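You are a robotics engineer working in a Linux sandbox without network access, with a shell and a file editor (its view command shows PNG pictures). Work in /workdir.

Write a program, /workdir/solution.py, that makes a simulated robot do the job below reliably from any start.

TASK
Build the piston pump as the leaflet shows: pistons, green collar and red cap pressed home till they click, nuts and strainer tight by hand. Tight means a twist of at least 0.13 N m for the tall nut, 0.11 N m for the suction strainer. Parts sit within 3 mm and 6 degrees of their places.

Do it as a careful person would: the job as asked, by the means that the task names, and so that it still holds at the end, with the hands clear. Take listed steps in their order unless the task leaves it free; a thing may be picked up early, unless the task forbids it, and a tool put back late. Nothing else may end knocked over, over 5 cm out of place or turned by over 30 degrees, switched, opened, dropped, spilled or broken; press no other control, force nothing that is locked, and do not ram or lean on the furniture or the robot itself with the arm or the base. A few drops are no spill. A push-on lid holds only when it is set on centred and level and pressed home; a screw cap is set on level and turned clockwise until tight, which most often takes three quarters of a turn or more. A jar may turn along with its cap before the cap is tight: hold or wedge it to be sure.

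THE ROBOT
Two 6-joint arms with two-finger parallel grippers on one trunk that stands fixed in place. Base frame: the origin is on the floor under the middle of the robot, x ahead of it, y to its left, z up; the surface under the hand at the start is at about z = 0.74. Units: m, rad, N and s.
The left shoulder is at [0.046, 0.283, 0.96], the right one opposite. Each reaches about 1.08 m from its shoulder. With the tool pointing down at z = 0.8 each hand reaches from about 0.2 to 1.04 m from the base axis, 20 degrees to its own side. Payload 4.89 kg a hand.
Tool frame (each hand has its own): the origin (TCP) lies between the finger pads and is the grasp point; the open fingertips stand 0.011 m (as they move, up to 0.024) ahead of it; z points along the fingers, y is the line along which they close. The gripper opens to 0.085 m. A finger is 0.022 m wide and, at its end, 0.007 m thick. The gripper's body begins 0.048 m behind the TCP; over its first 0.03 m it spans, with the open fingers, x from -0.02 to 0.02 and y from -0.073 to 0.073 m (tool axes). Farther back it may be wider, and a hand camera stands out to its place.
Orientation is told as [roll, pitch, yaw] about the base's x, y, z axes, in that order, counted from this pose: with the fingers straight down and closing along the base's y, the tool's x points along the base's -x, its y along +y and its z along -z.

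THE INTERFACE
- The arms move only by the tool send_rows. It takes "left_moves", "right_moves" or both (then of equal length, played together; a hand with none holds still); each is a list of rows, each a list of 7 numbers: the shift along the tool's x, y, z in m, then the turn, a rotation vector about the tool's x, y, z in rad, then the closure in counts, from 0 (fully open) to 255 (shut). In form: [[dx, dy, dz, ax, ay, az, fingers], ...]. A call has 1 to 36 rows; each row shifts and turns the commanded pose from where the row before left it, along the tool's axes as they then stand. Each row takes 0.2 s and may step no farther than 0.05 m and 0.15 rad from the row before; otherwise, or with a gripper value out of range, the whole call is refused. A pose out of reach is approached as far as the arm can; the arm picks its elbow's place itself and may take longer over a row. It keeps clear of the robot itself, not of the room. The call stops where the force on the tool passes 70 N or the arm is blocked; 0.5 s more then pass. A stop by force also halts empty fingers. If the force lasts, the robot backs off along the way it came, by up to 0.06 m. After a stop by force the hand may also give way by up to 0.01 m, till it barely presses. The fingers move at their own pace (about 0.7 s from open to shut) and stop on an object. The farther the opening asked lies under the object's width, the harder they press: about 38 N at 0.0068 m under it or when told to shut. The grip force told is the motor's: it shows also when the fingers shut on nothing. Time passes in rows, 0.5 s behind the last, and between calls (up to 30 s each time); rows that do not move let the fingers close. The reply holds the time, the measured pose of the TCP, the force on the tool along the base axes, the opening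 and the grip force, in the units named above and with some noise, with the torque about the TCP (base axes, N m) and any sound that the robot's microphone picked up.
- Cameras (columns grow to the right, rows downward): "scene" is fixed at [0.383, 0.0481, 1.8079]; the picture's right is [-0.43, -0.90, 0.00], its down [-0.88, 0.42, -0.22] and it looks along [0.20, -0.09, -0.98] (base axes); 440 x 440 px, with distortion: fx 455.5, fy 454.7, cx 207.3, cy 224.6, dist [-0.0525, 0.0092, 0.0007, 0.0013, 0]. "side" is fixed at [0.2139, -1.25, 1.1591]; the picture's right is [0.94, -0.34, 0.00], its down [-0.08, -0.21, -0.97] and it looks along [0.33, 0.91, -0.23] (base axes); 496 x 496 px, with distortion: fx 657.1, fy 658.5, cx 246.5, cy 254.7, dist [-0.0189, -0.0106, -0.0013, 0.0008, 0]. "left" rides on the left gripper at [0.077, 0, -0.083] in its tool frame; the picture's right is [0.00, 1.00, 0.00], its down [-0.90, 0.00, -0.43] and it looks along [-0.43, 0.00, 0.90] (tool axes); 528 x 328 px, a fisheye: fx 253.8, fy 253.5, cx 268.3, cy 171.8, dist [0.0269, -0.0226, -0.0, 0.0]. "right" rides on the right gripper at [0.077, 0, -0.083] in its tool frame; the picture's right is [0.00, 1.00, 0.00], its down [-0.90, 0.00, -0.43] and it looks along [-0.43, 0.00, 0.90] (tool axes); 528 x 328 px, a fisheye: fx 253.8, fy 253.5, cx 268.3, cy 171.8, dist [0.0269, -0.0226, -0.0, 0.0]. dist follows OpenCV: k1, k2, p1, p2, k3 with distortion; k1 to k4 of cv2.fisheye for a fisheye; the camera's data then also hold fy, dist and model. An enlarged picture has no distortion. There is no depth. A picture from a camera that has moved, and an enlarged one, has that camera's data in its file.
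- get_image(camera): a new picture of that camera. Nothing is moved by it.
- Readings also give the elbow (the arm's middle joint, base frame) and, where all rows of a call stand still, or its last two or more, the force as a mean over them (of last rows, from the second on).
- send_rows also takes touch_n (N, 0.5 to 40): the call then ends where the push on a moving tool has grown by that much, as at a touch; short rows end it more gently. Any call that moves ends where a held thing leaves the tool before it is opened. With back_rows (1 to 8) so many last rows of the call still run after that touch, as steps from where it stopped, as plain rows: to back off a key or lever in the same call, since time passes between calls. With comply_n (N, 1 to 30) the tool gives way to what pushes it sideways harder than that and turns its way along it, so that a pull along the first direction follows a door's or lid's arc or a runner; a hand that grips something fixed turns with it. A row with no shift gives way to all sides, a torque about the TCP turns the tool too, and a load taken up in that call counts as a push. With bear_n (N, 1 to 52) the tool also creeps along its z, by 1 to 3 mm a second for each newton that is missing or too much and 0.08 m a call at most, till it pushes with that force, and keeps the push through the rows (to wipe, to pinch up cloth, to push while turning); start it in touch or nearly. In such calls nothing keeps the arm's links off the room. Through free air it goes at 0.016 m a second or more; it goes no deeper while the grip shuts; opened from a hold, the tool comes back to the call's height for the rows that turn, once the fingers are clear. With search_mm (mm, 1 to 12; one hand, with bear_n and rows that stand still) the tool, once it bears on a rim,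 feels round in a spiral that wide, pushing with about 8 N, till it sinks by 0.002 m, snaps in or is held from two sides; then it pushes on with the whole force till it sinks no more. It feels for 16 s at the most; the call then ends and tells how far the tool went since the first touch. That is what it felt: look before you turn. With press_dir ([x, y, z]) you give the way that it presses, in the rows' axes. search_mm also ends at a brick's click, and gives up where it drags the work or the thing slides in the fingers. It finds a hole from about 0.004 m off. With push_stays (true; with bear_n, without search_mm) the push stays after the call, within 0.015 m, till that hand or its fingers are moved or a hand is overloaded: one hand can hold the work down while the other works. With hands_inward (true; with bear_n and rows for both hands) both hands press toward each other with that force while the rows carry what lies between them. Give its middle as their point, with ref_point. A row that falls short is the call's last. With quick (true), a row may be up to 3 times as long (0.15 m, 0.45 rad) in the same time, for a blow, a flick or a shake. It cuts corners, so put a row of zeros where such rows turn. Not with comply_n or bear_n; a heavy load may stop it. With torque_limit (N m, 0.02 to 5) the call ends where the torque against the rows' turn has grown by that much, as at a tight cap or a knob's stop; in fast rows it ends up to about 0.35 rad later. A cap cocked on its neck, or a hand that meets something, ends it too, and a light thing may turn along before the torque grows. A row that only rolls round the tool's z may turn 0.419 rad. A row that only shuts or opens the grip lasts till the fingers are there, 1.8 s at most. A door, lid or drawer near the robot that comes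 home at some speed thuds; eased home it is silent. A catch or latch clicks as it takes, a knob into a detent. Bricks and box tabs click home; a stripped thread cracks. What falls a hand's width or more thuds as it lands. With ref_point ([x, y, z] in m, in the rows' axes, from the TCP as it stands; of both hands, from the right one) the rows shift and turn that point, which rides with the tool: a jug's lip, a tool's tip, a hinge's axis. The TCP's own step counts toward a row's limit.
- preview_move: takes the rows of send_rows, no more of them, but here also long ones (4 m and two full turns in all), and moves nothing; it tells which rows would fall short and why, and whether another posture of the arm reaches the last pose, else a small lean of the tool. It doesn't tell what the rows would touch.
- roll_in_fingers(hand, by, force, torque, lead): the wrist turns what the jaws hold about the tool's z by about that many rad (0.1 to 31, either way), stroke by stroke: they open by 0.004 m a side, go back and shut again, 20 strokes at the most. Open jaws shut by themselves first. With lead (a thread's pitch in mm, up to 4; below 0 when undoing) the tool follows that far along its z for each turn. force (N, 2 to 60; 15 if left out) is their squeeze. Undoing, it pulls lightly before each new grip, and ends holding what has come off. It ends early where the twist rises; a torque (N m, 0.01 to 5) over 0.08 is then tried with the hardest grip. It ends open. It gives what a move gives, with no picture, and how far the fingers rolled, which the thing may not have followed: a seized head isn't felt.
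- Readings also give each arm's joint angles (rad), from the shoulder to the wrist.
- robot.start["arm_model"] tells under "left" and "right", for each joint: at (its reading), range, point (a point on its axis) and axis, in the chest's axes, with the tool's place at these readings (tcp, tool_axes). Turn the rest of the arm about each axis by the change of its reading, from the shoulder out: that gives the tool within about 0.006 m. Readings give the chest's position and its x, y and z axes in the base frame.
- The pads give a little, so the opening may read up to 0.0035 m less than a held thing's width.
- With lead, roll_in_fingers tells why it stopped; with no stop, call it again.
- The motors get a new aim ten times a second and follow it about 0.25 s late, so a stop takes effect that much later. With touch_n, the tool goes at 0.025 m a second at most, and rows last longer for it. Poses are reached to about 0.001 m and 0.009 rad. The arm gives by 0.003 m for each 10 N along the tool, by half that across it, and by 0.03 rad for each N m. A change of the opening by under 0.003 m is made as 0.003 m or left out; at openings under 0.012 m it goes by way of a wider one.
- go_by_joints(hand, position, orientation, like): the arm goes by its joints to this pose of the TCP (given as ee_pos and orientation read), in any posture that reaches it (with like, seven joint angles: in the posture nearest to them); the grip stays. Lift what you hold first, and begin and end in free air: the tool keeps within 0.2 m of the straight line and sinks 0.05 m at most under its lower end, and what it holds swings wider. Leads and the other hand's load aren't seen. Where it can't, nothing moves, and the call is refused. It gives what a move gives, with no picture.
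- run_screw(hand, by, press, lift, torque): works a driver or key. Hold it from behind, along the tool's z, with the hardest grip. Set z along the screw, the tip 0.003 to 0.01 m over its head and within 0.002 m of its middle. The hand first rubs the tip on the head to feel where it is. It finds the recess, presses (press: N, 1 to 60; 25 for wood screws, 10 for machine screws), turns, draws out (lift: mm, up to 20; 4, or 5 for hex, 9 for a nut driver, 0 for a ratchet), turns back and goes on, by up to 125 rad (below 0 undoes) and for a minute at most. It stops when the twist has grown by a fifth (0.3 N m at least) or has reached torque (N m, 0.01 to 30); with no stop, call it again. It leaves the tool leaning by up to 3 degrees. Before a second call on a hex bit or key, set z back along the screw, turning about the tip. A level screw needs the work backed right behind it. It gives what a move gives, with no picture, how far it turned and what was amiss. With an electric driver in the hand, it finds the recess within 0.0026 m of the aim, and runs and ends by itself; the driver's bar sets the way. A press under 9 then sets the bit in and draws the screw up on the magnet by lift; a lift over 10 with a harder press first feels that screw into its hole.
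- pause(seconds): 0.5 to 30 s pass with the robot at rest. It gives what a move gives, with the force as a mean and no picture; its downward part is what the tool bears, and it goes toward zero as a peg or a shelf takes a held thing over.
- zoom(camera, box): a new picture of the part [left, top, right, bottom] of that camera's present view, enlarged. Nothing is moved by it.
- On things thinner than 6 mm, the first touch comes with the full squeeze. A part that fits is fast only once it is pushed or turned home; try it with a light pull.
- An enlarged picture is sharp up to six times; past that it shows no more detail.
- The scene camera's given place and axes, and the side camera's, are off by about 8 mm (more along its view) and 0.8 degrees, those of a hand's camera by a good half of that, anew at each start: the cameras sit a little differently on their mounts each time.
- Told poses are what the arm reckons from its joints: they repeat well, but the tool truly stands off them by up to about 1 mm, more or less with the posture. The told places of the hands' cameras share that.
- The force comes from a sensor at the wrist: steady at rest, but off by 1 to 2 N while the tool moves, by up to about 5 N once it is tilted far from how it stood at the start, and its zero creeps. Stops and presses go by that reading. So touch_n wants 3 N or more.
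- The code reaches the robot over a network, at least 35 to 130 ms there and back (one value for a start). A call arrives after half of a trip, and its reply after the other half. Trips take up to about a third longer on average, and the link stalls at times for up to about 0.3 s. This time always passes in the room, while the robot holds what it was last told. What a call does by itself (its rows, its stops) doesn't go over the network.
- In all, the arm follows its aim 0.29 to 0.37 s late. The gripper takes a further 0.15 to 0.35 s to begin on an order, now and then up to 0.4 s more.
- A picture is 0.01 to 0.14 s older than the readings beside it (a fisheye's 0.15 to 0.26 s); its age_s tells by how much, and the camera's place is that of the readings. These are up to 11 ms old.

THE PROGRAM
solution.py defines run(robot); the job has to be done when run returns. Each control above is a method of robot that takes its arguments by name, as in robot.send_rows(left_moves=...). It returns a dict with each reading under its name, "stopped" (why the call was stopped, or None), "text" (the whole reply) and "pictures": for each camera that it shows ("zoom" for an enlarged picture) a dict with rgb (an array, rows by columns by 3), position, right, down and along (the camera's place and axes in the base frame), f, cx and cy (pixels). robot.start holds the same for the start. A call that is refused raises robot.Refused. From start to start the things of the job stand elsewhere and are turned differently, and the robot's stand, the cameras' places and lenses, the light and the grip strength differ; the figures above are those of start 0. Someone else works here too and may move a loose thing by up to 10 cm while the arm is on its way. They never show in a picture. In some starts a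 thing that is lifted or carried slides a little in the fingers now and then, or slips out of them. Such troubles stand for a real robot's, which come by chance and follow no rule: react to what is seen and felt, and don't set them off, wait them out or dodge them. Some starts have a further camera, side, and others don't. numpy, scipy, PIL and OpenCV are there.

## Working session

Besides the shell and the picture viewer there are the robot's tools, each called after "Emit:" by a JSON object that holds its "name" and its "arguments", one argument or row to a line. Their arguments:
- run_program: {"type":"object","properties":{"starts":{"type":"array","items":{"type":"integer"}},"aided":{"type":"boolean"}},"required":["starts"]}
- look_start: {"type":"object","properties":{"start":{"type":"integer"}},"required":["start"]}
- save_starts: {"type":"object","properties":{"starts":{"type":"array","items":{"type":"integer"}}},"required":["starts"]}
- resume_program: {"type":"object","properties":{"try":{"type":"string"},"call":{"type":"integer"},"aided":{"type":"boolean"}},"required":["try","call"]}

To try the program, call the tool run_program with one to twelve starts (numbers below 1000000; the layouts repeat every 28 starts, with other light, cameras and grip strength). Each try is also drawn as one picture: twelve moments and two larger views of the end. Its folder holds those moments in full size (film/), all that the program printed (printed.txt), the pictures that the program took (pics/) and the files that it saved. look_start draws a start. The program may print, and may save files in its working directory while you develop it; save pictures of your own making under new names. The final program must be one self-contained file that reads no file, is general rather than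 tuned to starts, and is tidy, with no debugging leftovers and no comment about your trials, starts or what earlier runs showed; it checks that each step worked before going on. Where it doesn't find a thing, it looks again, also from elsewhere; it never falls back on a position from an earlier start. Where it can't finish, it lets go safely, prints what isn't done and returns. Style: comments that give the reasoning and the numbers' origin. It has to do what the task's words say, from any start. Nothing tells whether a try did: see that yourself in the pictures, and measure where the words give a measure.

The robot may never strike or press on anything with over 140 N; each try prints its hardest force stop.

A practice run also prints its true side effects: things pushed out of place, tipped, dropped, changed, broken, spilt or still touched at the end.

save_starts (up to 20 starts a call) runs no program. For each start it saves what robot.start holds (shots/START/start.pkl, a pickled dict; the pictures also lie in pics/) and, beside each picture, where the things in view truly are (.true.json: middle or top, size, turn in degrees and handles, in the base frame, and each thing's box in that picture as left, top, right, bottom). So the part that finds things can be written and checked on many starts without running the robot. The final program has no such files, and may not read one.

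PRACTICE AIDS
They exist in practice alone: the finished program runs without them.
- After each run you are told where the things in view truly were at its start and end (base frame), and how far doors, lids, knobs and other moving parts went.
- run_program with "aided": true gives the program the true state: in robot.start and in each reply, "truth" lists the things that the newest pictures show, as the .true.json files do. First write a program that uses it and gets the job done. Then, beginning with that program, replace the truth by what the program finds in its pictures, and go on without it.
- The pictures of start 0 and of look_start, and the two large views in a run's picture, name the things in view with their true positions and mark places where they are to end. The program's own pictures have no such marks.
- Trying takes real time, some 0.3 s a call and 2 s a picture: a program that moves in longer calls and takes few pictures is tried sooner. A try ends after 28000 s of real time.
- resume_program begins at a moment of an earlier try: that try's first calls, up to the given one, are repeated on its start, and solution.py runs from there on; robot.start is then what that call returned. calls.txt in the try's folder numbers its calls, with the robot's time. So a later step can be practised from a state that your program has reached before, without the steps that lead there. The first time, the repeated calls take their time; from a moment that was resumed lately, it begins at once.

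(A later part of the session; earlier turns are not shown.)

```bash
cd /workdir && cat src/c_vision.py src/d_finding.py
```

```text
# --------------------------------------------------------------------------------------- vision

def camera_of(picture):
    frame = pose(np.array(picture["position"]) * 1000)
    frame[:3, :3] = Rotation.from_matrix(np.array([picture["right"], picture["down"], picture["along"]]).T).as_matrix()
    return frame


class View:
    """An enlarged (so undistorted) picture of a hand camera."""

    def __init__(self, picture, hand_pose, opening, mount_error, white, housing):
        self.rgb = picture["rgb"].astype(np.float32)
        self.smooth = cv2.GaussianBlur(self.rgb, (0, 0), 0.8)
        self.f, self.centre = picture["f"], np.array([picture["cx"], picture["cy"]])
        self.told = camera_of(picture)
        self.hand_pose, self.white, self.housing = hand_pose, white, housing
        self.fingers = [(finger_shape(opening), hand_pose)]
        self.fields = {}
        self.correct(mount_error)

    def correct(self, mount_error):
        self.camera = self.told @ mount_error
        self.eye = origin(self.camera)

    def project(self, points):
        q = (points - self.eye) @ self.camera[:3, :3]
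        return self.centre + self.f * q[..., :2] / np.maximum(q[..., 2:], 1)

    def project_edges(self, points, tangents):
        """The edges' pixels and their normals in the picture."""
        pixels = self.project(points)
        along = self.project(points + 0.1 * tangents) - pixels
        return pixels, np.c_[along[:, 1], -along[:, 0]] / np.linalg.norm(along, axis=1)[:, None]

    def holds(self, points, margin=4):
        pixels = self.project(points)
        return ((pixels > margin) & (pixels < np.array(self.rgb.shape[1::-1]) - 1 - margin)).all(axis=-1)

    def on_level(self, pixels, z):
        """The points at height z that these pixels show."""
        rays = np.append((pixels - self.centre) / self.f, np.ones_like(pixels[..., :1]), axis=-1) @ self.camera[:3, :3].T
        return self.eye + rays * (z - self.eye[2]) / rays[..., 2:]

    def pixel_size(self, point):
        return length(point - self.eye) / self.f

    @property
    def scale(self):
        """The size of a pixel on the bench, in the picture's middle."""
        return self.pixel_size(self.on_level(np.array(self.rgb.shape[1::-1]) / 2, self.housing[2, 3]))

    def colours(self, points):
        """White-balanced colours at these points; NaN outside the picture."""
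        pixels = self.project(points).astype(np.float32).reshape(-1, points.shape[-2], 2)
        found = cv2.remap(self.smooth, pixels, None, cv2.INTER_LINEAR, borderValue=(np.nan,) * 3)
        return found.reshape(points.shape) / self.white

    def tint(self, colours):
        """1 where the picture has one of these colours, else 0."""
        if "names" not in self.fields:
            self.fields["names"] = colour_names(self.smooth / self.white)
        if colours not in self.fields:
            self.fields[colours] = np.isin(self.fields["names"], colours.split()).astype(np.float32)
        return self.fields[colours]

    def sample(self, field, points, shifts):
        """A field's values at the points: one row for each of the shifts that they are moved by."""
        base = ((points - self.eye) @ self.camera[:3, :3]).astype(np.float32)
        moves = (shifts @ self.camera[:3, :3]).astype(np.float32)
        f, cx, cy, rows = *np.float32([self.f, *self.centre]), []
        for first in range(0, len(moves), 4000):
            x, y, z = (moves[first:first + 4000, k, None] + base[:, k] for k in range(3))
            rows.append(cv2.remap(field, x / z * f + cx, y / z * f + cy, cv2.INTER_LINEAR).reshape(len(x), -1))
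        return np.vstack(rows)

    def painted(self, frame, patches, shifts=np.zeros((1, 3))):
        """For each shift, the share of a part's telling points that have their colour."""
        return np.min([self.sample(self.tint(colours), apply(frame, points), shifts).mean(axis=1) for points, colours in patches], axis=0)

    def field(self, blur):
        """Edge direction at each pixel as (cos, sin) of twice its angle, of length 1 at a clear edge and
        0 in smooth shading. It depends neither on the brightness nor on which side is the brighter."""
        blur = max(round(blur * 4) / 4, 0.5)
        if blur not in self.fields:
            image = cv2.GaussianBlur(self.rgb, (0, 0), max(0.7, 0.6 * blur))
            gx, gy = (cv2.Sobel(image, cv2.CV_32F, *d, scale=1 / 8) for d in ((1, 0), (0, 1)))
            xx, yy, xy = ((a * b).sum(axis=2) for a, b in ((gx, gx), (gy, gy), (gx, gy)))
            faint = (8 / max(1.3, blur)) ** 2            # a step of some 15 grey levels counts half
            field = np.dstack([xx - yy, 2 * xy]) / (xx + yy + faint)[..., None]
            self.fields[blur] = cv2.GaussianBlur(field, (0, 0), 0.4 * blur)
        return self.fields[blur]

    def edges_near(self, points, tangents, reach):
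        """For each model edge, the picture's clearest edge within reach pixels across it: its pixel, the
        normal, and a weight that is 0 where there is none."""
        pixels, normals = self.project_edges(points, tangents)
        steps = span(reach + 1, 0.5)
        across = pixels[:, None] + normals[:, None] * steps[:, None]
        along = normals[:, None, ::-1] * [-1, 1]
        profile = sum(cv2.remap(self.smooth, (across + k * along).astype(np.float32), None, cv2.INTER_CUBIC,
                                borderMode=cv2.BORDER_REPLICATE) for k in (-1, 0, 1)) / 3
        slope = np.linalg.norm(profile[:, 2:] - profile[:, :-2], axis=2)
        before, peak, after, steps = slope[:, :-2], slope[:, 1:-1], slope[:, 2:], steps[2:-2]
        merit = np.where((peak >= before) & (peak > after), np.sqrt(peak) * np.exp(-(steps / reach) ** 2), 0)
        best = np.arange(len(points)), merit.argmax(axis=1)
        a, b, c = before[best], peak[best], after[best]
        offset = steps[best[1]] + np.clip(0.25 * (a - c) / np.minimum(a - 2 * b + c, -1e-6), -0.25, 0.25)
        return pixels + normals * offset[:, None], normals, (merit[best] > 0) * np.clip((b - 3) / 12, 0, 1)


def edge_scores(view, shape, frame, shifts, step, others=(), most=120):
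    """How well the picture shows the shape at a frame, moved by each of the shifts (step apart): 1 if it shows
    every edge. Also returns how many of the shape's points can be seen."""
    points, tangents = shape.seen(frame, view, others)
    if len(points) < 12:
        return np.zeros(len(shifts)), 0
    some = np.linspace(0, len(points) - 1, min(most, len(points))).astype(int)
    placed = apply(frame, points[some])
    _, n = view.project_edges(placed, tangents[some] @ frame[:3, :3].T)
    wanted = np.c_[n[:, 0] ** 2 - n[:, 1] ** 2, 2 * n[:, 0] * n[:, 1]].astype(np.float32).ravel()
    return view.sample(view.field(step / view.pixel_size(origin(frame))), placed, shifts) @ wanted / len(some), len(points)


def scan(view, shape, frames, shifts, step, others=(), patches=(), most=120):
    """For each frame the (score, pose) of the best shift, best first; the patches' colours count too."""
    results = []
    for frame in frames:
        scores, _ = edge_scores(view, shape, frame, shifts, step, others, most)
        if patches:
            scores *= np.minimum(view.painted(frame, patches, shifts) / 0.7, 1)
        results.append((float(scores.max()), shifted(frame, shifts[scores.argmax()])))
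    return sorted(results, key=lambda result: -result[0])


def agreement(view, shape, frame, others=()):
    """The score and the count of points for this one pose."""
    scores, count = edge_scores(view, shape, frame, np.zeros((1, 3)), 1.5 * view.pixel_size(origin(frame)), others)
    return float(scores[0]), count


def adjust(views, shape, place, leeway, reaches, others=()):
    """Least squares on the edges. place(x, view) gives the shape's pose for the unknowns x (and may
    correct the view); leeway is how far each unknown is expected from 0, in its own unit. Returns x and
    the share of the model's edges that the pictures show within a pixel."""
    leeway = np.maximum(leeway, 1e-5)
    x = np.zeros(len(leeway))
    for reach in reaches:
        matches = []
        for view in views:
            frame = place(x, view)
            points, tangents = shape.seen(frame, view, others)
            if len(points):
                matches.append((view, points, *view.edges_near(apply(frame, points), tangents @ frame[:3, :3].T, reach)))
        if not matches:
            return x, 0.

        def misfit(trial):
            return np.concatenate([((view.project(apply(place(trial, view), points)) - pixels) * normals).sum(axis=1)
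                                   for view, points, pixels, normals, _ in matches])
        clear = np.concatenate([match[4] for match in matches])
        error = misfit(x)
        slopes = np.array([misfit(x + 1e-3 * unit) - error for unit in np.diag(leeway)]).T / 1e-3
        step = np.zeros(len(x))
        for _ in range(6):
            weight = clear / (1 + ((error + slopes @ step) / (0.35 * reach)) ** 2) ** 2
            # Neighbouring edge points err together, so that about 25 of them count as one measurement.
            normal = slopes.T @ (slopes * weight[:, None]) + 25 * np.eye(len(x))
            step = -np.linalg.solve(normal, slopes.T @ (weight * error) + 25 * x / leeway)
        x = x + step * leeway
    return x, float(np.mean((np.abs(misfit(x)) < 1) & (clear > 0.15)))


def refine(view, shape, frame, leeway, pivot=(0, 0, 0), others=()):
    """Fits one thing in one view. leeway is for shifts along and turns about the base's axes; the turns
    are about the pivot, a point of the thing. Returns the share of edges found, and the pose."""
    about = pose(apply(frame, pivot))
    rest = inverse(about) @ frame
    start = float(np.clip(0.7 / view.pixel_size(origin(frame)), 2, 5))
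    x, share = adjust([view], shape, lambda x, _: about @ nudge(x) @ rest, leeway,
                      (start, start, (start + 2) / 2, 2, 2, 2), others)
    return share, about @ nudge(x) @ rest


# ------------------------------------------------------------------------------- finding things

# Hues as (log red/green, log green/blue), with the housing's deck taken as white.
HUES = {"grey": (0, 0), "red": (1.4, 0.05), "orange": (0.55, 0.57), "brass": (0.15, 0.5), "green": (-0.85, 0.6),
        "mat": (-0.45, 0.12), "blue": (-0.45, -0.45)}
COLOURS = np.array([*HUES, "dark"])
# Of a fit's quality: true ones reach 0.7 to 0.98, chance ones about 0.5; a faint one is worth a closer look.
FAINT, STRAY, LIKELY, SURE = 0.35, 0.45, 0.58, 0.8


def colour_names(colours):
    logs = np.log(np.nan_to_num(colours) + 0.04)
    hues = logs[..., :2] - logs[..., 1:]
    nearest = np.argmin([((hues - hue) ** 2).sum(axis=-1) for hue in HUES.values()], axis=0)
    return COLOURS[np.where((nearest == 0) & (colours[..., 1] < 0.5), -1, nearest)]


class Thing:
    """A part that has been seen. It rests on a surface so high over the bench, or is a stray (level None) that
    lies on other things; rack is what holds it, if any."""

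    def __init__(self, kind, frame, quality=1., level=0., rack=None):
        if kind.reversible and tilt_of(frame) > 110 * DEG:
            frame = frame @ upside_down(kind.height)[0]
        self.kind, self.frame, self.quality, self.level, self.rack = kind, frame, quality, level, rack

    @property
    def middle(self):
        return apply(self.frame, self.kind.middle)

    @property
    def outline(self):
        return apply(self.frame, self.kind.look(self.frame).shape.points)

    @property
    def askew(self):
        return self.kind.quarter_turns(self.frame) > 0.15

    def overlaps(self, other):
        if (self.kind is TRAY) != (other.kind is TRAY):
            return False
        for rack, part in ((self, other), (other, self)):
            if rack.kind is RACK and part.kind is not RACK:
                x, y, _ = apply(inverse(rack.frame), part.middle)
                return -22 < x < 10 and abs(y) < 70
        return length((self.middle - other.middle)[:2]) < 0.75 * (self.kind.radius + other.kind.radius)


def judge(views, kind, frame, share, others=()):
    """The weight of a fit among its rivals, and the Thing. Of two fits with the same outline, the one that also
    accounts for a hole weighs more."""
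    look = kind.look(frame)
    scores, counts = np.array([agreement(view, look.shape, frame, others) for view in views]).T
    found = (share + scores @ counts / max(counts.sum(), 1)) / 2
    return (found - FAINT * look.clarity) * np.sqrt(counts.sum()), Thing(kind, frame, found / look.clarity)


def weightiest(fits):
    return max(fits, key=lambda fit: fit[0], default=(0, None))[1]


def fits_of(view, kind, results, leeway, others=()):
    """Refines the results of a scan, and judges those that look like the part."""
    fits = []
    for score, frame in results:
        look = kind.look(frame)
        if score > 0.25 * look.clarity:
            share, frame = refine(view, look.shape, frame, leeway, pivot=kind.middle, others=others)
            if view.painted(frame, look.patches) >= 0.5 and view.holds(apply(frame, kind.shape.points), 0).mean() > 0.9:
                fits.append(judge([view], kind, frame, share, others))
    return fits


def locate(view, kind, near, level, reach, fallen=True, others=()):
    """The best match for a part that rests within reach of a point, on a surface so high; or None."""
    spot = np.r_[near[:2], view.housing[2, 3] + level]
    step = max(1., 1.5 * view.pixel_size(spot), kind.radius / 30)
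    shifts, fits = grid(reach, step), []
    for rest, period in kind.rests + kind.falls * fallen:
        rest, look = shifted(rest, -apply(rest, kind.middle) * [1, 1, 0]), kind.look(rest)
        arm = np.linalg.norm(apply(rest, look.shape.points)[:, :2], axis=1).max()
        turns = np.arange(-period / 2, period / 2, np.clip(2.2 * step / arm, 4 * DEG, 20 * DEG)) if period else [0]
        leeway = [2, 2, 0.3, 0, 0, 0.2 * (period > 0)]
        if 0 < tilt_of(rest) < 60 * DEG:         # it leans on something, at no set angle
            leeway = [2, 2, 1, 0.15, 0.15, 0.3]
        results = scan(view, look.shape, [pose(spot, turn) @ rest for turn in turns], shifts, step, others, look.patches)
        fits += fits_of(view, kind, results[:5], leeway, others)
    thing = weightiest(fits)
    return thing and Thing(kind, thing.frame, thing.quality, level)


def attitudes(kind):
    """All the ways in which a part may be turned about its middle, so close that its edges move by 6 mm at most."""
    step = min(6 / np.linalg.norm(kind.shape.points - kind.middle, axis=1).max(), 18 * DEG)
    steepest = 30 if kind is RING else 105 if kind.reversible else 181
    spins = np.arange(0, kind.period, 90 * DEG if kind is CAMSHAFT else step) if kind.period else [0]
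    return [pose(yaw=turn, pitch=tilt) @ pose(yaw=spin) @ pose(-kind.middle) for tilt in np.arange(0, steepest * DEG, step)
            for turn in np.linspace(0, 2 * np.pi, int(2 * np.pi * np.sin(tilt) / step) + 1, endpoint=False) for spin in spins]


def stray(views, kind, low, high, others):
    """The best match in several views for a part in any attitude whose middle is near the line from low to high."""
    def best_shifts(frames, shifts, step, others=()):
        results = []
        for frame in frames:
            shape = kind.look(frame).shape
            scores, counts = zip(*[edge_scores(view, shape, frame, shifts, step, others, 70) for view in views])
            weights = (np.array(counts) @ np.array(scores) / max(sum(counts), 1) - 0.15) * np.sqrt(sum(counts))
            results.append((weights.max(), shifted(frame, shifts[weights.argmax()])))
        return [frame for _, frame in sorted(results, key=lambda result: -result[0])]
    line = np.linspace(low, high, int(length(high - low) / 3)) - (low + high) / 2
    shifts = (line[:, None] + grid(7 + kind.radius / 4, 2)).reshape(-1, 3)
    rough = best_shifts([shifted(frame, (low + high) / 2) for frame in attitudes(kind)], shifts, 2)
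    close = np.vstack([grid(2, 1) + UP * z for z in span(3, 1.5)])
    fits = []
    for frame in best_shifts(rough[:200], close, 1.2, others)[:25]:
        about = frame @ pose(kind.middle)

        def place(x, _=None):
            return about @ nudge(x) @ pose(-kind.middle)
        leeway = [2, 2, 2, 0.2, 0.2, 0.2 * (kind.period > 0)]
        x, share = adjust(views, kind.look(frame).shape, place, leeway, (7, 6, 5, 4, 3, 2, 2), others)
        buried = np.mean(sum(shape.contains(apply(inverse(where) @ place(x), 0.7 * kind.shape.points + 0.3 * kind.middle))
                             for shape, where in others) > 0)
        if buried < 0.15:
            fits.append(judge(views, kind, place(x), share, others))
    thing = weightiest(fits)
    return thing and Thing(kind, thing.frame, thing.quality, None)


def slid(view, kind, held):
    """The pose of a part in the hand, if it is seen to have slid down the pads or swung between them since it
    was held so; else None. One picture tells little along its line of sight, so no other shift is looked for."""
    hand, middle = view.hand_pose, apply(held, kind.middle)
    play = grid(1.2, 0.6) @ hand[:3, :3].T
    swung = [hand @ pose(middle, pitch=pitch) @ pose(-middle) @ held for pitch in span(21 * DEG, 3 * DEG)]
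    down = np.array([(x, y, -z) for x in span(0.5, 0.5) for y in span(1.2, 0.6) for z in np.arange(0, 12, 0.7)])
    kept, moved = scan(view, kind.shape, [hand @ held], play, 0.7), scan(view, kind.shape, swung, down @ hand[:3, :3].T, 0.7)
    # By chance the wider search gains up to 0.05; a slide of 3 mm costs the old pose 0.13 or more.
    return inverse(hand) @ moved[0][1] if moved[0][0] > max(kept[0][0] + 0.12, 0.45) else None


def blobs(view, mask, level):
    """The patches of a mask that lie wholly in the picture: (mask, middle pixel, half size in mm, area)."""
    mask = cv2.morphologyEx(mask.astype(np.uint8), cv2.MORPH_OPEN, np.ones((2, 2)))
    count, labels, stats, _ = cv2.connectedComponentsWithStats(cv2.morphologyEx(mask, cv2.MORPH_CLOSE, np.ones((3, 3))))
    for label, (left, top, width, height, area) in enumerate(stats[1:], 1):
        centre = np.array([left + (width - 1) / 2, top + (height - 1) / 2])
        scale = view.pixel_size(view.on_level(centre, level))
        if area * scale ** 2 > 40 and min(left, top, mask.shape[1] - left - width, mask.shape[0] - top - height) > 0:
            yield labels == label, centre, max(width, height) * scale / 2, area * scale ** 2


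def covered(view, things):
    """The mask of these things, each given by points on it."""
    mask = np.zeros(view.rgb.shape[:2], np.uint8)
    for points in things:
        cv2.fillConvexPoly(mask, cv2.convexHull(view.project(points).round().astype(np.int32)), 1)
    return mask


def arrivals(view, before, kind, known):
    """The pixels where a picture shows something of this part's size that an earlier one from the same place
    did not, apart from the known things; the largest first."""
    pixels = np.dstack(np.indices(view.rgb.shape[:2])[::-1]).astype(float)
    pixels = before.project(view.on_level(pixels, view.housing[2, 3] + DECK / 2)).astype(np.float32)
    old, box = cv2.remap(before.smooth, pixels, None, cv2.INTER_LINEAR, borderMode=cv2.BORDER_REPLICATE), np.ones((3, 3))
    # An edge may have moved by a pixel; grain and soft shadows stay under 15 grey levels.
    new = np.maximum(view.smooth - cv2.dilate(old, box), cv2.erode(old, box) - view.smooth).max(axis=2) > 15
    new &= (view.tint("blue mat") == 0) & (cv2.dilate(covered(view, known), np.ones((5, 5))) == 0)
    patches = blobs(view, cv2.morphologyEx(np.uint8(new), cv2.MORPH_CLOSE, np.ones((7, 7))), view.housing[2, 3])
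    return [centre for _, centre, _, area in sorted(patches, key=lambda patch: -patch[3]) if area > 0.6 * kind.radius ** 2]


def things_in(view, kinds, known, fallen):
    """The matches for these kinds of parts in a picture, apart from the known things."""
    bench, blue, mask = view.housing[2, 3], view.tint("blue"), np.uint8(view.tint("blue mat") == 0)
    # No part is 60 mm wide both ways. What is, is the leaflet or the bench beyond the mat, which a part may touch.
    size = 2 * int(30 / view.scale) + 1
    taken = cv2.morphologyEx(mask, cv2.MORPH_OPEN, np.ones((size, size)))
    mask[cv2.dilate(taken | covered(view, known), np.ones((3, 3))) > 0] = 0
    found = []
    for blob, centre, size, area in blobs(view, mask, bench):
        around = cv2.dilate(blob.astype(np.uint8), np.ones((9, 9))).astype(bool) & ~blob
        level = TRAY_TOP * (blue[around].mean() > 0.6)
        for kind in sorted([kind for kind in kinds if kind not in (RACK, TRAY)], key=lambda kind: abs(size - kind.radius)):
            amount = area * view.tint(kind.colours)[blob].mean()
            if 0.6 * kind.radius < size < 110 and amount > 0.4 * kind.radius ** 2:
                spot = view.on_level(centre, bench + level + 0.6 * kind.height)
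                found.append(locate(view, kind, spot, level, max(size - kind.radius, 0) + 7, fallen))
                if found[-1] and found[-1].quality > SURE and size < 1.4 * kind.radius:
                    break                        # this part is all there is to the patch
    for _, centre, size, area in blobs(view, blue, bench):
        kind = RACK if area < 12000 else TRAY                     # they cover some 6000 and 23000 square mm
        if kind in kinds and 50 < size < 130:
            found.append(locate(view, kind, view.on_level(centre, bench + 15), 0, 20))
    return [thing for thing in found if thing]


def free_mat(view):
    """Points on the bench, 3 mm or so apart, that have 25 mm of bare mat on all sides."""
    size = 2 * int(25 / view.scale) + 1
    mask = cv2.medianBlur(view.tint("mat").astype(np.uint8), 7)   # scratches and specks don't count
    rows, columns = np.nonzero(cv2.erode(mask, np.ones((size, size)), borderValue=0)[::4, ::4])
    return view.on_level(4. * np.c_[columns, rows], view.housing[2, 3])


def distinct(things):
    """Of things that claim the same place, the one that fits best."""
    kept = []
    for thing in sorted(things, key=lambda thing: -thing.quality):
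        if not any(thing.overlaps(other) for other in kept):
            kept.append(thing)
    return kept


def find_housing(view, bench):
    """Its rim first, then its turn. None if it is not in the picture."""
    rim = Shape(4.).circle(70.5, DECK).circle(22, DECK).circle(11.15, SEAT - 0.7).drum([(71, 15), (71, DECK - 1)], bore=21, outline=False)
    middle = view.on_level(np.array(view.rgb.shape[1::-1]) / 2, bench)
    score, frame = scan(view, rim, [pose(middle)], grid(300, 2.5), 2.5)[0]
    turned = scan(view, HOUSING, [frame @ pose(yaw=yaw) for yaw in span(np.pi, 4 * DEG)], grid(6, 2), 2, most=300)
    return turned[0][1] if score > 0.5 and turned[0][0] > 0.35 else None


def find_leaflet(view, near):
    """By its foot, with paper behind it and mat before it. None if it is not in the picture."""
    row = np.array([(0, y, 0) for y in span(CARD_HALF - 10, 20)])
    patches = [(row + (15 * CARD_LEAN, 0, 15), "grey dark"), (row - (12, 0, 0), "mat")]
    results = scan(view, CARD, [pose(near, turn) for turn in span(24 * DEG, 2 * DEG)], grid(170, 5), 5, patches=patches)
    return results[0][1] if results[0][0] > FAINT else None


def calibrate(views, housing):
    """The error of a camera's mount and the housing's pose, such that all views of it agree; with the
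    share of its edges that they then show."""
    def place(x, view):
        view.correct(nudge(x[:6]))
        return shifted(housing, x[6:9]) @ pose(yaw=x[9])

    def misfit(x):
        return np.concatenate([(view.project(apply(place(x * leeway, view), marks)) - pixels).ravel()
                               for view, pixels in zip(views, seen)] + [3 * x])
    marks, seen, leeway = HOUSING.points[::10], [], np.array([5, 5, 8, 0.01, 0.01, 0.01, 20, 20, 20, 0.05])
    for view in views:                           # each view by itself gives a first answer
        frames = [shifted(housing, UP * dz) @ pose(yaw=yaw) for dz in span(15, 3) for yaw in span(3 * DEG, 1.5 * DEG)]
        frame = scan(view, HOUSING, frames, grid(24, 1.5), 1.5, most=250)[0][1]
        seen.append(view.project(apply(refine(view, HOUSING, frame, [3, 3, 3, 0.02, 0.02, 0.02])[1], marks)))
    first = least_squares(misfit, np.zeros(10), loss="soft_l1").x * leeway
    x, share = adjust(views, HOUSING, lambda x, view: place(first + x, view), leeway, (3, 2, 2, 2))
    return nudge((first + x)[:6]), place(first + x, views[0]), share
```

```bash
cd /workdir && cat src/e_hand.py src/f_plan.py
```

```text
# ------------------------------------------------------------------------------------ the hands
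# A hand's axes: origin at the TCP, z up the fingers, y along their closing, the camera behind (at -x).

class Trouble(Exception):
    """A step did not work; it may on another attempt."""


class Hand:
    FLIP = np.array([-1, 1, -1])                 # from the hand's axes to the tool's
    CAMERA = (-77, 0, 83)
    # The arm, from robot.start["arm_model"]: upper arm and forearm together, then the wrist's offsets.
    ARM, ASIDE, OUTWARD, WRIST = 817., 134., 100., 242.
    WOUND = 160 * DEG                            # the last joint has 175 degrees each way

    def __init__(self, robot, side):
        self.robot, self.side, self.sign = robot, side, 1 if side == "left" else -1
        self.offset, self.sounds = np.zeros(3), ""
        # The told places of TCP and camera disagree by a fixed shift of about 1 mm. Everything is found
        # with the camera, so the TCP's readings are brought into line with it.
        picture = self.read(robot.start)["pictures"][side]
        self.offset = origin(camera_of(picture)) - apply(self.pose, self.CAMERA)
        self.read(robot.start)
        self.aim, self.closure = self.pose, 0    # what the robot was last told; its rows count from there
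        self.arrivals = 0                        # how many free moves have confirmed that aim
        self.clear = None                        # where the last free move ended, if it did: a place to back out to
        self.load = None                         # the Grip, while it holds a part
        chest = np.array(robot.start["chest position"])
        self.base = (chest + robot.start["arm_model"][side]["point"][0]) * 1000
        self.lens = inverse(self.pose) @ camera_of(picture)
        self.fisheye = picture["f"], np.array([picture["cx"], picture["cy"]]), np.array(picture["rgb"].shape[1::-1])
        # The calibration: the camera's true place, the colour of grey, the housing as this arm reckons.
        self.mount_error, self.white, self.housing = np.eye(4), np.ones(3), None

    def read(self, reply):
        roll, pitch, yaw = reply[self.side + "_orientation"]
        self.pose = pose(np.array(reply[self.side + "_ee_pos"]) * 1000 + self.offset, yaw, pitch, roll)
        self.opening = reply[self.side + "_grip_width"] * 1000
        self.force = length(reply[self.side + "_wrist_force"])
        self.torque = reply[self.side + "_wrist_torque"][2]       # against a clockwise turn
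        self.sounds += reply.get("heard") or ""
        return reply

    # ---- what the arm can do

    def posture(self, frame):
        """The reach that the arm has to spare at this pose, and the angle of its last joint."""
        wrist = apply(frame, UP * self.WRIST) - self.base
        aside = np.arcsin(min(self.ASIDE / length(wrist[:2]), 1))
        ahead = polar(1, np.arctan2(wrist[1], wrist[0]) + self.sign * aside)
        outward = np.cross(np.cross(UP, ahead), frame[:3, 2])
        end = wrist - self.OUTWARD * outward / length(outward)
        return self.ARM - np.hypot(end @ ahead, end[2]), np.arctan2(-outward @ frame[:3, 1], outward @ frame[:3, 0])

    def spare_reach(self, frame):
        return self.posture(frame)[0]

    def twist(self, frame):
        return self.posture(frame)[1]

    def within_reach(self, frame, spare=15):
        """The pose, drawn towards the arm's base as far as need be."""
        inward = (self.base - origin(frame)) * [1, 1, 0]
        for _ in range(200):
            if self.spare_reach(frame) >= spare:
                break
            frame = shifted(frame, inward * 5 / length(inward))
        return frame

    # ---- rows

    def row(self, move=np.eye(4)):
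        turn = Rotation.from_matrix(move[:3, :3]).as_rotvec()
        return [*map(float, np.r_[self.FLIP * origin(move) / 1000, self.FLIP * turn]), self.closure]

    def rows_to(self, goal, step, eased=False):
        """Rows from the aim to the goal, turning the way round that the wrist allows."""
        start, end = (np.r_[origin(frame), Rotation.from_matrix(frame[:3, :3]).as_euler("xyz")[::-1]]
                      for frame in (self.aim, goal))
        change = end - start
        change[3] += 2 * np.pi * round((self.twist(goal) - self.twist(self.aim) - change[3]) / (2 * np.pi))
        count = max(length(change[:3]) / step, np.abs(change[3:]).sum() / 0.145, 0.5)
        shares = np.linspace(0, 1, int(np.ceil(count * (1.5 if eased else 1))) + 1)
        if eased:                                # starts and ends gently, at 1.5 times the mean speed midway
            shares = shares ** 2 * (3 - 2 * shares)
        frames = [pose(now[:3], *now[3:]) for now in start + shares[:, None] * change]
        self.aim = goal
        return [self.row(inverse(a) @ b) for a, b in zip(frames, frames[1:])]

    def spin_rows(self, angle, pace=0.41):
        """Rows that only roll round the fingers, by at most pace each."""
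        count = int(np.ceil(abs(angle) / pace))
        self.aim = self.aim @ pose(yaw=angle)
        return [self.row(pose(yaw=angle / max(count, 1)))] * count

    def finger_rows(self, opening):
        closure = int(np.clip(round((85 - opening) / 0.3333), 0, 255))       # 255 counts span the 85 mm
        changed, self.closure = closure != self.closure, closure
        return [self.row()] * changed

    def send(self, rows, **options):
        """Plays the rows; returns why they were stopped, or None."""
        for first in range(0, len(rows), 36):
            reply = self.read(self.robot.send_rows(**{self.side + "_moves": rows[first:first + 36]}, **options))
            if reply["stopped"]:
                self.aim, self.arrivals = self.pose, 0
            # The pads give by up to 3.5 mm; a nut may be caught across its corners.
            if self.load and ("left the tool" in (reply["stopped"] or "") or not -4.5 < self.opening - self.load.width < 3.2):
                self.aim, self.arrivals = self.pose, 0
                raise Trouble(f"the {self.load.kind.name} is not in the fingers as it should be")
            if reply["stopped"]:
                return reply["stopped"]
        return None

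    # ---- moves

    def move(self, *goals):
        """Through free air."""
        self.clear = None
        stopped = self.send([row for goal in goals for row in self.rows_to(goal, 45, eased=True)])
        miss = inverse(self.aim) @ self.pose
        if stopped or length(origin(miss)) > 10:
            self.aim, self.arrivals = self.pose, 0
            raise Trouble(f"the {self.side} arm did not get where it was sent: {stopped or 'out of reach'}")
        # After a contact the robot's aim is not known exactly. The arm arrives within 1 mm of it, by
        # chance on either side, so the mean of the arrivals since then tells it.
        self.arrivals = min(self.arrivals + 1, 5)
        self.aim = self.aim @ nudge(np.r_[origin(miss), Rotation.from_matrix(miss[:3, :3]).as_rotvec()] / self.arrivals)
        self.clear = goals[-1]

    def settle(self, goal):
        """Moves there, and asks once more if it stays off by more than the joints' steps or a touch explain."""
        for _ in range(3):
            self.move(goal)
            if length(origin(self.pose) - origin(goal)) < 0.9 or self.force > 7:
                return
            self.arrivals = min(self.arrivals, 1)

    def feel(self, goal, touch=5., step=1.5):
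        """Goes slowly till the goal or a touch; returns how far it stayed short."""
        way = origin(goal) - origin(self.aim)
        self.send(self.rows_to(goal, step), touch_n=touch)
        return float((origin(goal) - origin(self.pose)) @ way / max(length(way), 1e-6))

    def grope(self, way):
        """Feels round in a spiral for the hole beside which the held part has come down."""
        along = self.FLIP * (self.aim[:3, :3].T @ way)
        self.send([self.row()] * 8, bear_n=9, search_mm=3.5, press_dir=[float(v) for v in along])

    def turn(self, angle, pace, **options):
        """Turns clockwise round the fingers; returns how far it got."""
        before = self.twist(self.pose)
        self.send(self.spin_rows(-angle, pace), **options)
        return before - self.twist(self.pose)

    def unscrew(self):
        """Ends holding what has come off."""
        self.read(self.robot.roll_in_fingers(hand=self.side, by=-31, lead=-1.5, force=30))
        self.aim, self.arrivals, self.closure = self.pose, 0, 255

    def open_to(self, opening):
        self.send(self.finger_rows(opening))

    def let_go(self):
        """Opens just enough to free the load, and draws the fingers back along themselves."""
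        grip, self.load = self.load, None
        self.open_to(grip.width + 7)
        self.move(self.aim @ pose(UP * grip.rise()))

    # ---- the camera

    def view(self, box):
        self.read(self.robot.pause(seconds=0.5))                  # a picture is up to 0.26 s old
        picture = self.robot.zoom(camera=self.side, box=[int(round(v)) for v in box])["pictures"]["zoom"]
        return View(picture, self.pose, self.opening, self.mount_error, self.white, self.housing)

    def look(self, point, size):
        """An enlarged picture that spans size mm about the point."""
        f, centre, pixels = self.fisheye
        x, y, z = apply(inverse(self.pose @ self.lens @ self.mount_error), point)
        middle = centre + f * np.arctan2(np.hypot(x, y), z) * np.array([x, y]) / max(np.hypot(x, y), 1e-6)
        half = np.clip(f * np.arctan(size / 2 / length([x, y, z])), 44, 150)       # 44: six times enlarged
        middle = np.clip(middle, half, pixels - half)
        return self.view([*(middle - half), *(middle + half)])

    def facing(self, point, distance, yaw, slant=25.5 * DEG):
        """The pose in which the camera looks at the point, so much off the vertical."""
        frame = pose(yaw=yaw, pitch=25.5 * DEG - slant)
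        return self.within_reach(shifted(frame, point - apply(frame @ self.lens, UP * distance)))

# ------------------------------------------------------------------------------------- the plan

class Grip:
    """A hold on a part: across this width, the hand at this pose in the part's axes. The less sure it is, the
    more fault counts against it, like so many mm less room."""

    def __init__(self, kind, width, frame, fault=0.):
        self.kind, self.width, self.frame, self.fault = kind, width, frame, fault

    def rise(self):
        """How far the hand has to draw back for the fingertips to clear the part by 6 mm."""
        return apply(inverse(self.frame), self.kind.shape.points)[:, 2].max() + tip_depth(self.width) + 6

    def attitude(self):
        """The part's pose over the origin when the hand leans so as to set it down squarely, as near to its
        first rest as may be."""
        kind, held = self.kind, inverse(self.frame)
        x, _, z = held[:3, 2 if abs(held[1, 2]) < 0.7 else 0]
        leans = np.arange(-4, 5) * 90 * DEG - np.arctan2(x, z)
        frames = [pose(pitch=lean) @ held for lean in sorted(leans, key=abs) if -36 * DEG < lean < 78 * DEG]
        frame = min(frames, key=lambda frame: round(kind.quarter_turns(frame)))
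        high = kind.height / 2 if abs(frame[2, 2]) > 0.7 else kind.radius
        return shifted(frame, UP * high - apply(frame, kind.middle))


def grips(kind, width, tips):
    """Holds across this width, with the fingertips at each of these poses on the part."""
    return [Grip(kind, width, frame @ pose(UP * tip_depth(width))) for frame in tips]


def all_round(low, count=24):
    return [pose(UP * low, k * 2 * np.pi / count) for k in range(count)]


# The holds in which a part can go to its place: as low on it as the fingers have room there.
GRIPS = [
    *grips(MAIN_BEARING, 42, all_round(5)),
    # Across its width the fingers keep 6 mm outward of its middle, to pass the stud at 192 degrees.
    *grips(ELEMENT, 30, [pose((6, 0, 12), turn) for turn in (0, np.pi)]),
    *grips(ELEMENT, 31.8, [pose((0, 0, 12), turn) for turn in (90 * DEG, -90 * DEG)]),
    # By head and spring, the pads 3 mm short of the spring's end. The hand leans back to pass the studs,
    # and may lean aside to pass a tall neighbour.
    *grips(PISTON, 14, [pose(pitch=-90 * DEG) @ pose(roll=roll) @ pose((-2, 0, -5), 0, -14 * DEG) for roll in span(12 * DEG, 12 * DEG)]),
    *grips(CAMSHAFT, 14, all_round(46)),
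    *grips(CAM_BEARING, 38, all_round(8)),
    *grips(COLLAR, 33, all_round(2.8)),
    *grips(TUBE, 15, all_round(11)),
    # The ring is too wide for the hand: one finger goes into its hole, midway between two stud holes.
    *grips(RING, 41.3, [pose(polar(45.3, angle, 2.5), angle + side * 90 * DEG)
                        for angle in (np.array([[0], [126], [246]]) + span(20, 20)).ravel() * DEG for side in (-1, 1)]),
    *grips(NUT, 17, all_round(4, 6)),
    *grips(CAP, 20, all_round(4)),
    *grips(STRAINER, 33.4, all_round(21)),
]
# Where a part is taken if it cannot go straight to its place: its width there, and how far from its foot.
WAISTS = {MAIN_BEARING: (42, 6), ELEMENT: (30, 13), PISTON: (14, 7), CAMSHAFT: (14, 52), CAM_BEARING: (38, 7), COLLAR: (33, 4),
          TUBE: (15, 15), NUT: (17.5, 6), CAP: (20, 8), STRAINER: (33.4, 20)}
LEANS = np.array([0, -28, 25]) * DEG             # from leaning back so far, the hand can lean over by a quarter turn


def ready_grips(thing):
    return [grip for grip in GRIPS if grip.kind is thing.kind and not thing.askew]


def any_grips(thing, solid):
    """All the ways to hold a part as it lies, if only to put it down elsewhere: round its waist or by its ends,
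    the hand upright or leaning, with the pads' middle or their edges. solid tells which points are taken."""
    kind, holds = thing.kind, []
    if kind is RING:
        return [grip for grip in GRIPS if grip.kind is RING]
    width, along = WAISTS[kind]
    pinches = [(width, frame) for frame in all_round(along, {ELEMENT: 4, NUT: 12}.get(kind, 24))]
    pinches += [(kind.height, pose(kind.middle, roll=roll * DEG)) for roll in (90, -90) if kind is not CAMSHAFT]
    depths = np.arange(6, -0.1, -0.5)            # of the fingertips, past the middle of the hold
    for width, pinch in pinches:
        x, y, z = (thing.frame @ pinch)[:3, 1]
        level = pose(apply(thing.frame, origin(pinch)), np.arctan2(-x, y), roll=np.arcsin(z))
        corners = np.array([[(a, side * (width / 2 + b), -depth - 1.5) for a in (-11, 0, 11) for b in (1, 12) for side in (-1, 1)]
                            for depth in depths])
        for lean, aside in product(LEANS, (0, -7, 7)) if abs(z) < 0.6 else ():
            tips = level @ pose(pitch=lean) @ pose((aside, 0, 0))
            for depth in depths[~solid(apply(tips, corners)).any(axis=1)][:1]:
                frame = inverse(thing.frame) @ tips @ pose(UP * (tip_depth(width) - depth))
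                holds.append(Grip(kind, width, frame, 1 + abs(aside) / 3 + 2 * abs(lean) + 4 * abs(z) + max(3 - depth, 0) / 2))
    return ready_grips(thing) + holds


class Step:
    """A part and its place on the housing, and how it gets there.
    entry: it first meets its guide so far before that place.
    yaw: the hand's there, for a part that may sit turned any way.
    drop: it is let go so far before its place, where the fingers have no room to go on.
    force: the fingertips then push it home with this, opened by straddle and bearing top over its foot.
    click: whether that makes a sound.
    torque: it is screwed on instead, to this twist; run is the turn that takes it to its seat."""

    def __init__(self, kind, place, entry, yaw=None, drop=0., force=10., straddle=0., top=None, click=False, torque=0., run=0.):
        self.kind, self.place, self.entry, self.yaw, self.drop = kind, place, entry, yaw, drop
        self.force, self.straddle, self.top, self.click = force, straddle, top or kind.height, click
        self.torque, self.run = torque, run
        self.way = place[:3, 2] * (1 if kind is PISTON else -1)


def leaflet():
    elements = [pose(yaw=angle) @ pose((DOWEL_CIRCLE - DOWELS_AT, 0, DECK)) for angle in ELEMENT_ANGLES]
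    shaft = pose((0, 0, SEAT + 12 - 22), -90 * DEG)               # its flange rests on the main bearing
    ring = pose((0, 0, DECK + 26 + 14))                           # it rests on the tubes' shoulders
    # The twists are those asked for, with room for the 0.04 N m by which the wrist's sensor may be off.
    return [Step(MAIN_BEARING, pose((0, 0, SEAT)), DECK - SEAT, 0, drop=3.7, straddle=22),
            *[Step(ELEMENT, element, 16) for element in elements],
            *[Step(PISTON, element @ pose(BORE - [12, 0, 0], pitch=90 * DEG), 14, force=25, click=True) for element in elements],
            Step(CAMSHAFT, shaft, 22),
            Step(CAM_BEARING, shaft @ pose((THROW, 0, 24)), 14, 0, drop=8.5, straddle=27),
            Step(COLLAR, shaft @ pose((0, 0, 38)), 26, 0, drop=2, force=30, straddle=18, click=True),
            *[Step(TUBE, element @ pose(PORT - 8 * UP), 8, 0, force=20) for element in elements],
            Step(RING, ring, STUD_TOP - ring[2, 3], force=30, straddle=62, top=12),
            *[Step(NUT, ring @ pose(polar(STUD_CIRCLE, angle, 12)), 13, torque=0.2, run=39) for angle in STUD_ANGLES],
            Step(CAP, ring @ pose((*OUTLET[:2], 18.5)), 10.6, 0, force=25, click=True),
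            Step(STRAINER, ring @ pose((*NIPPLE[:2], 12)), 9, torque=0.17, run=20)]
```

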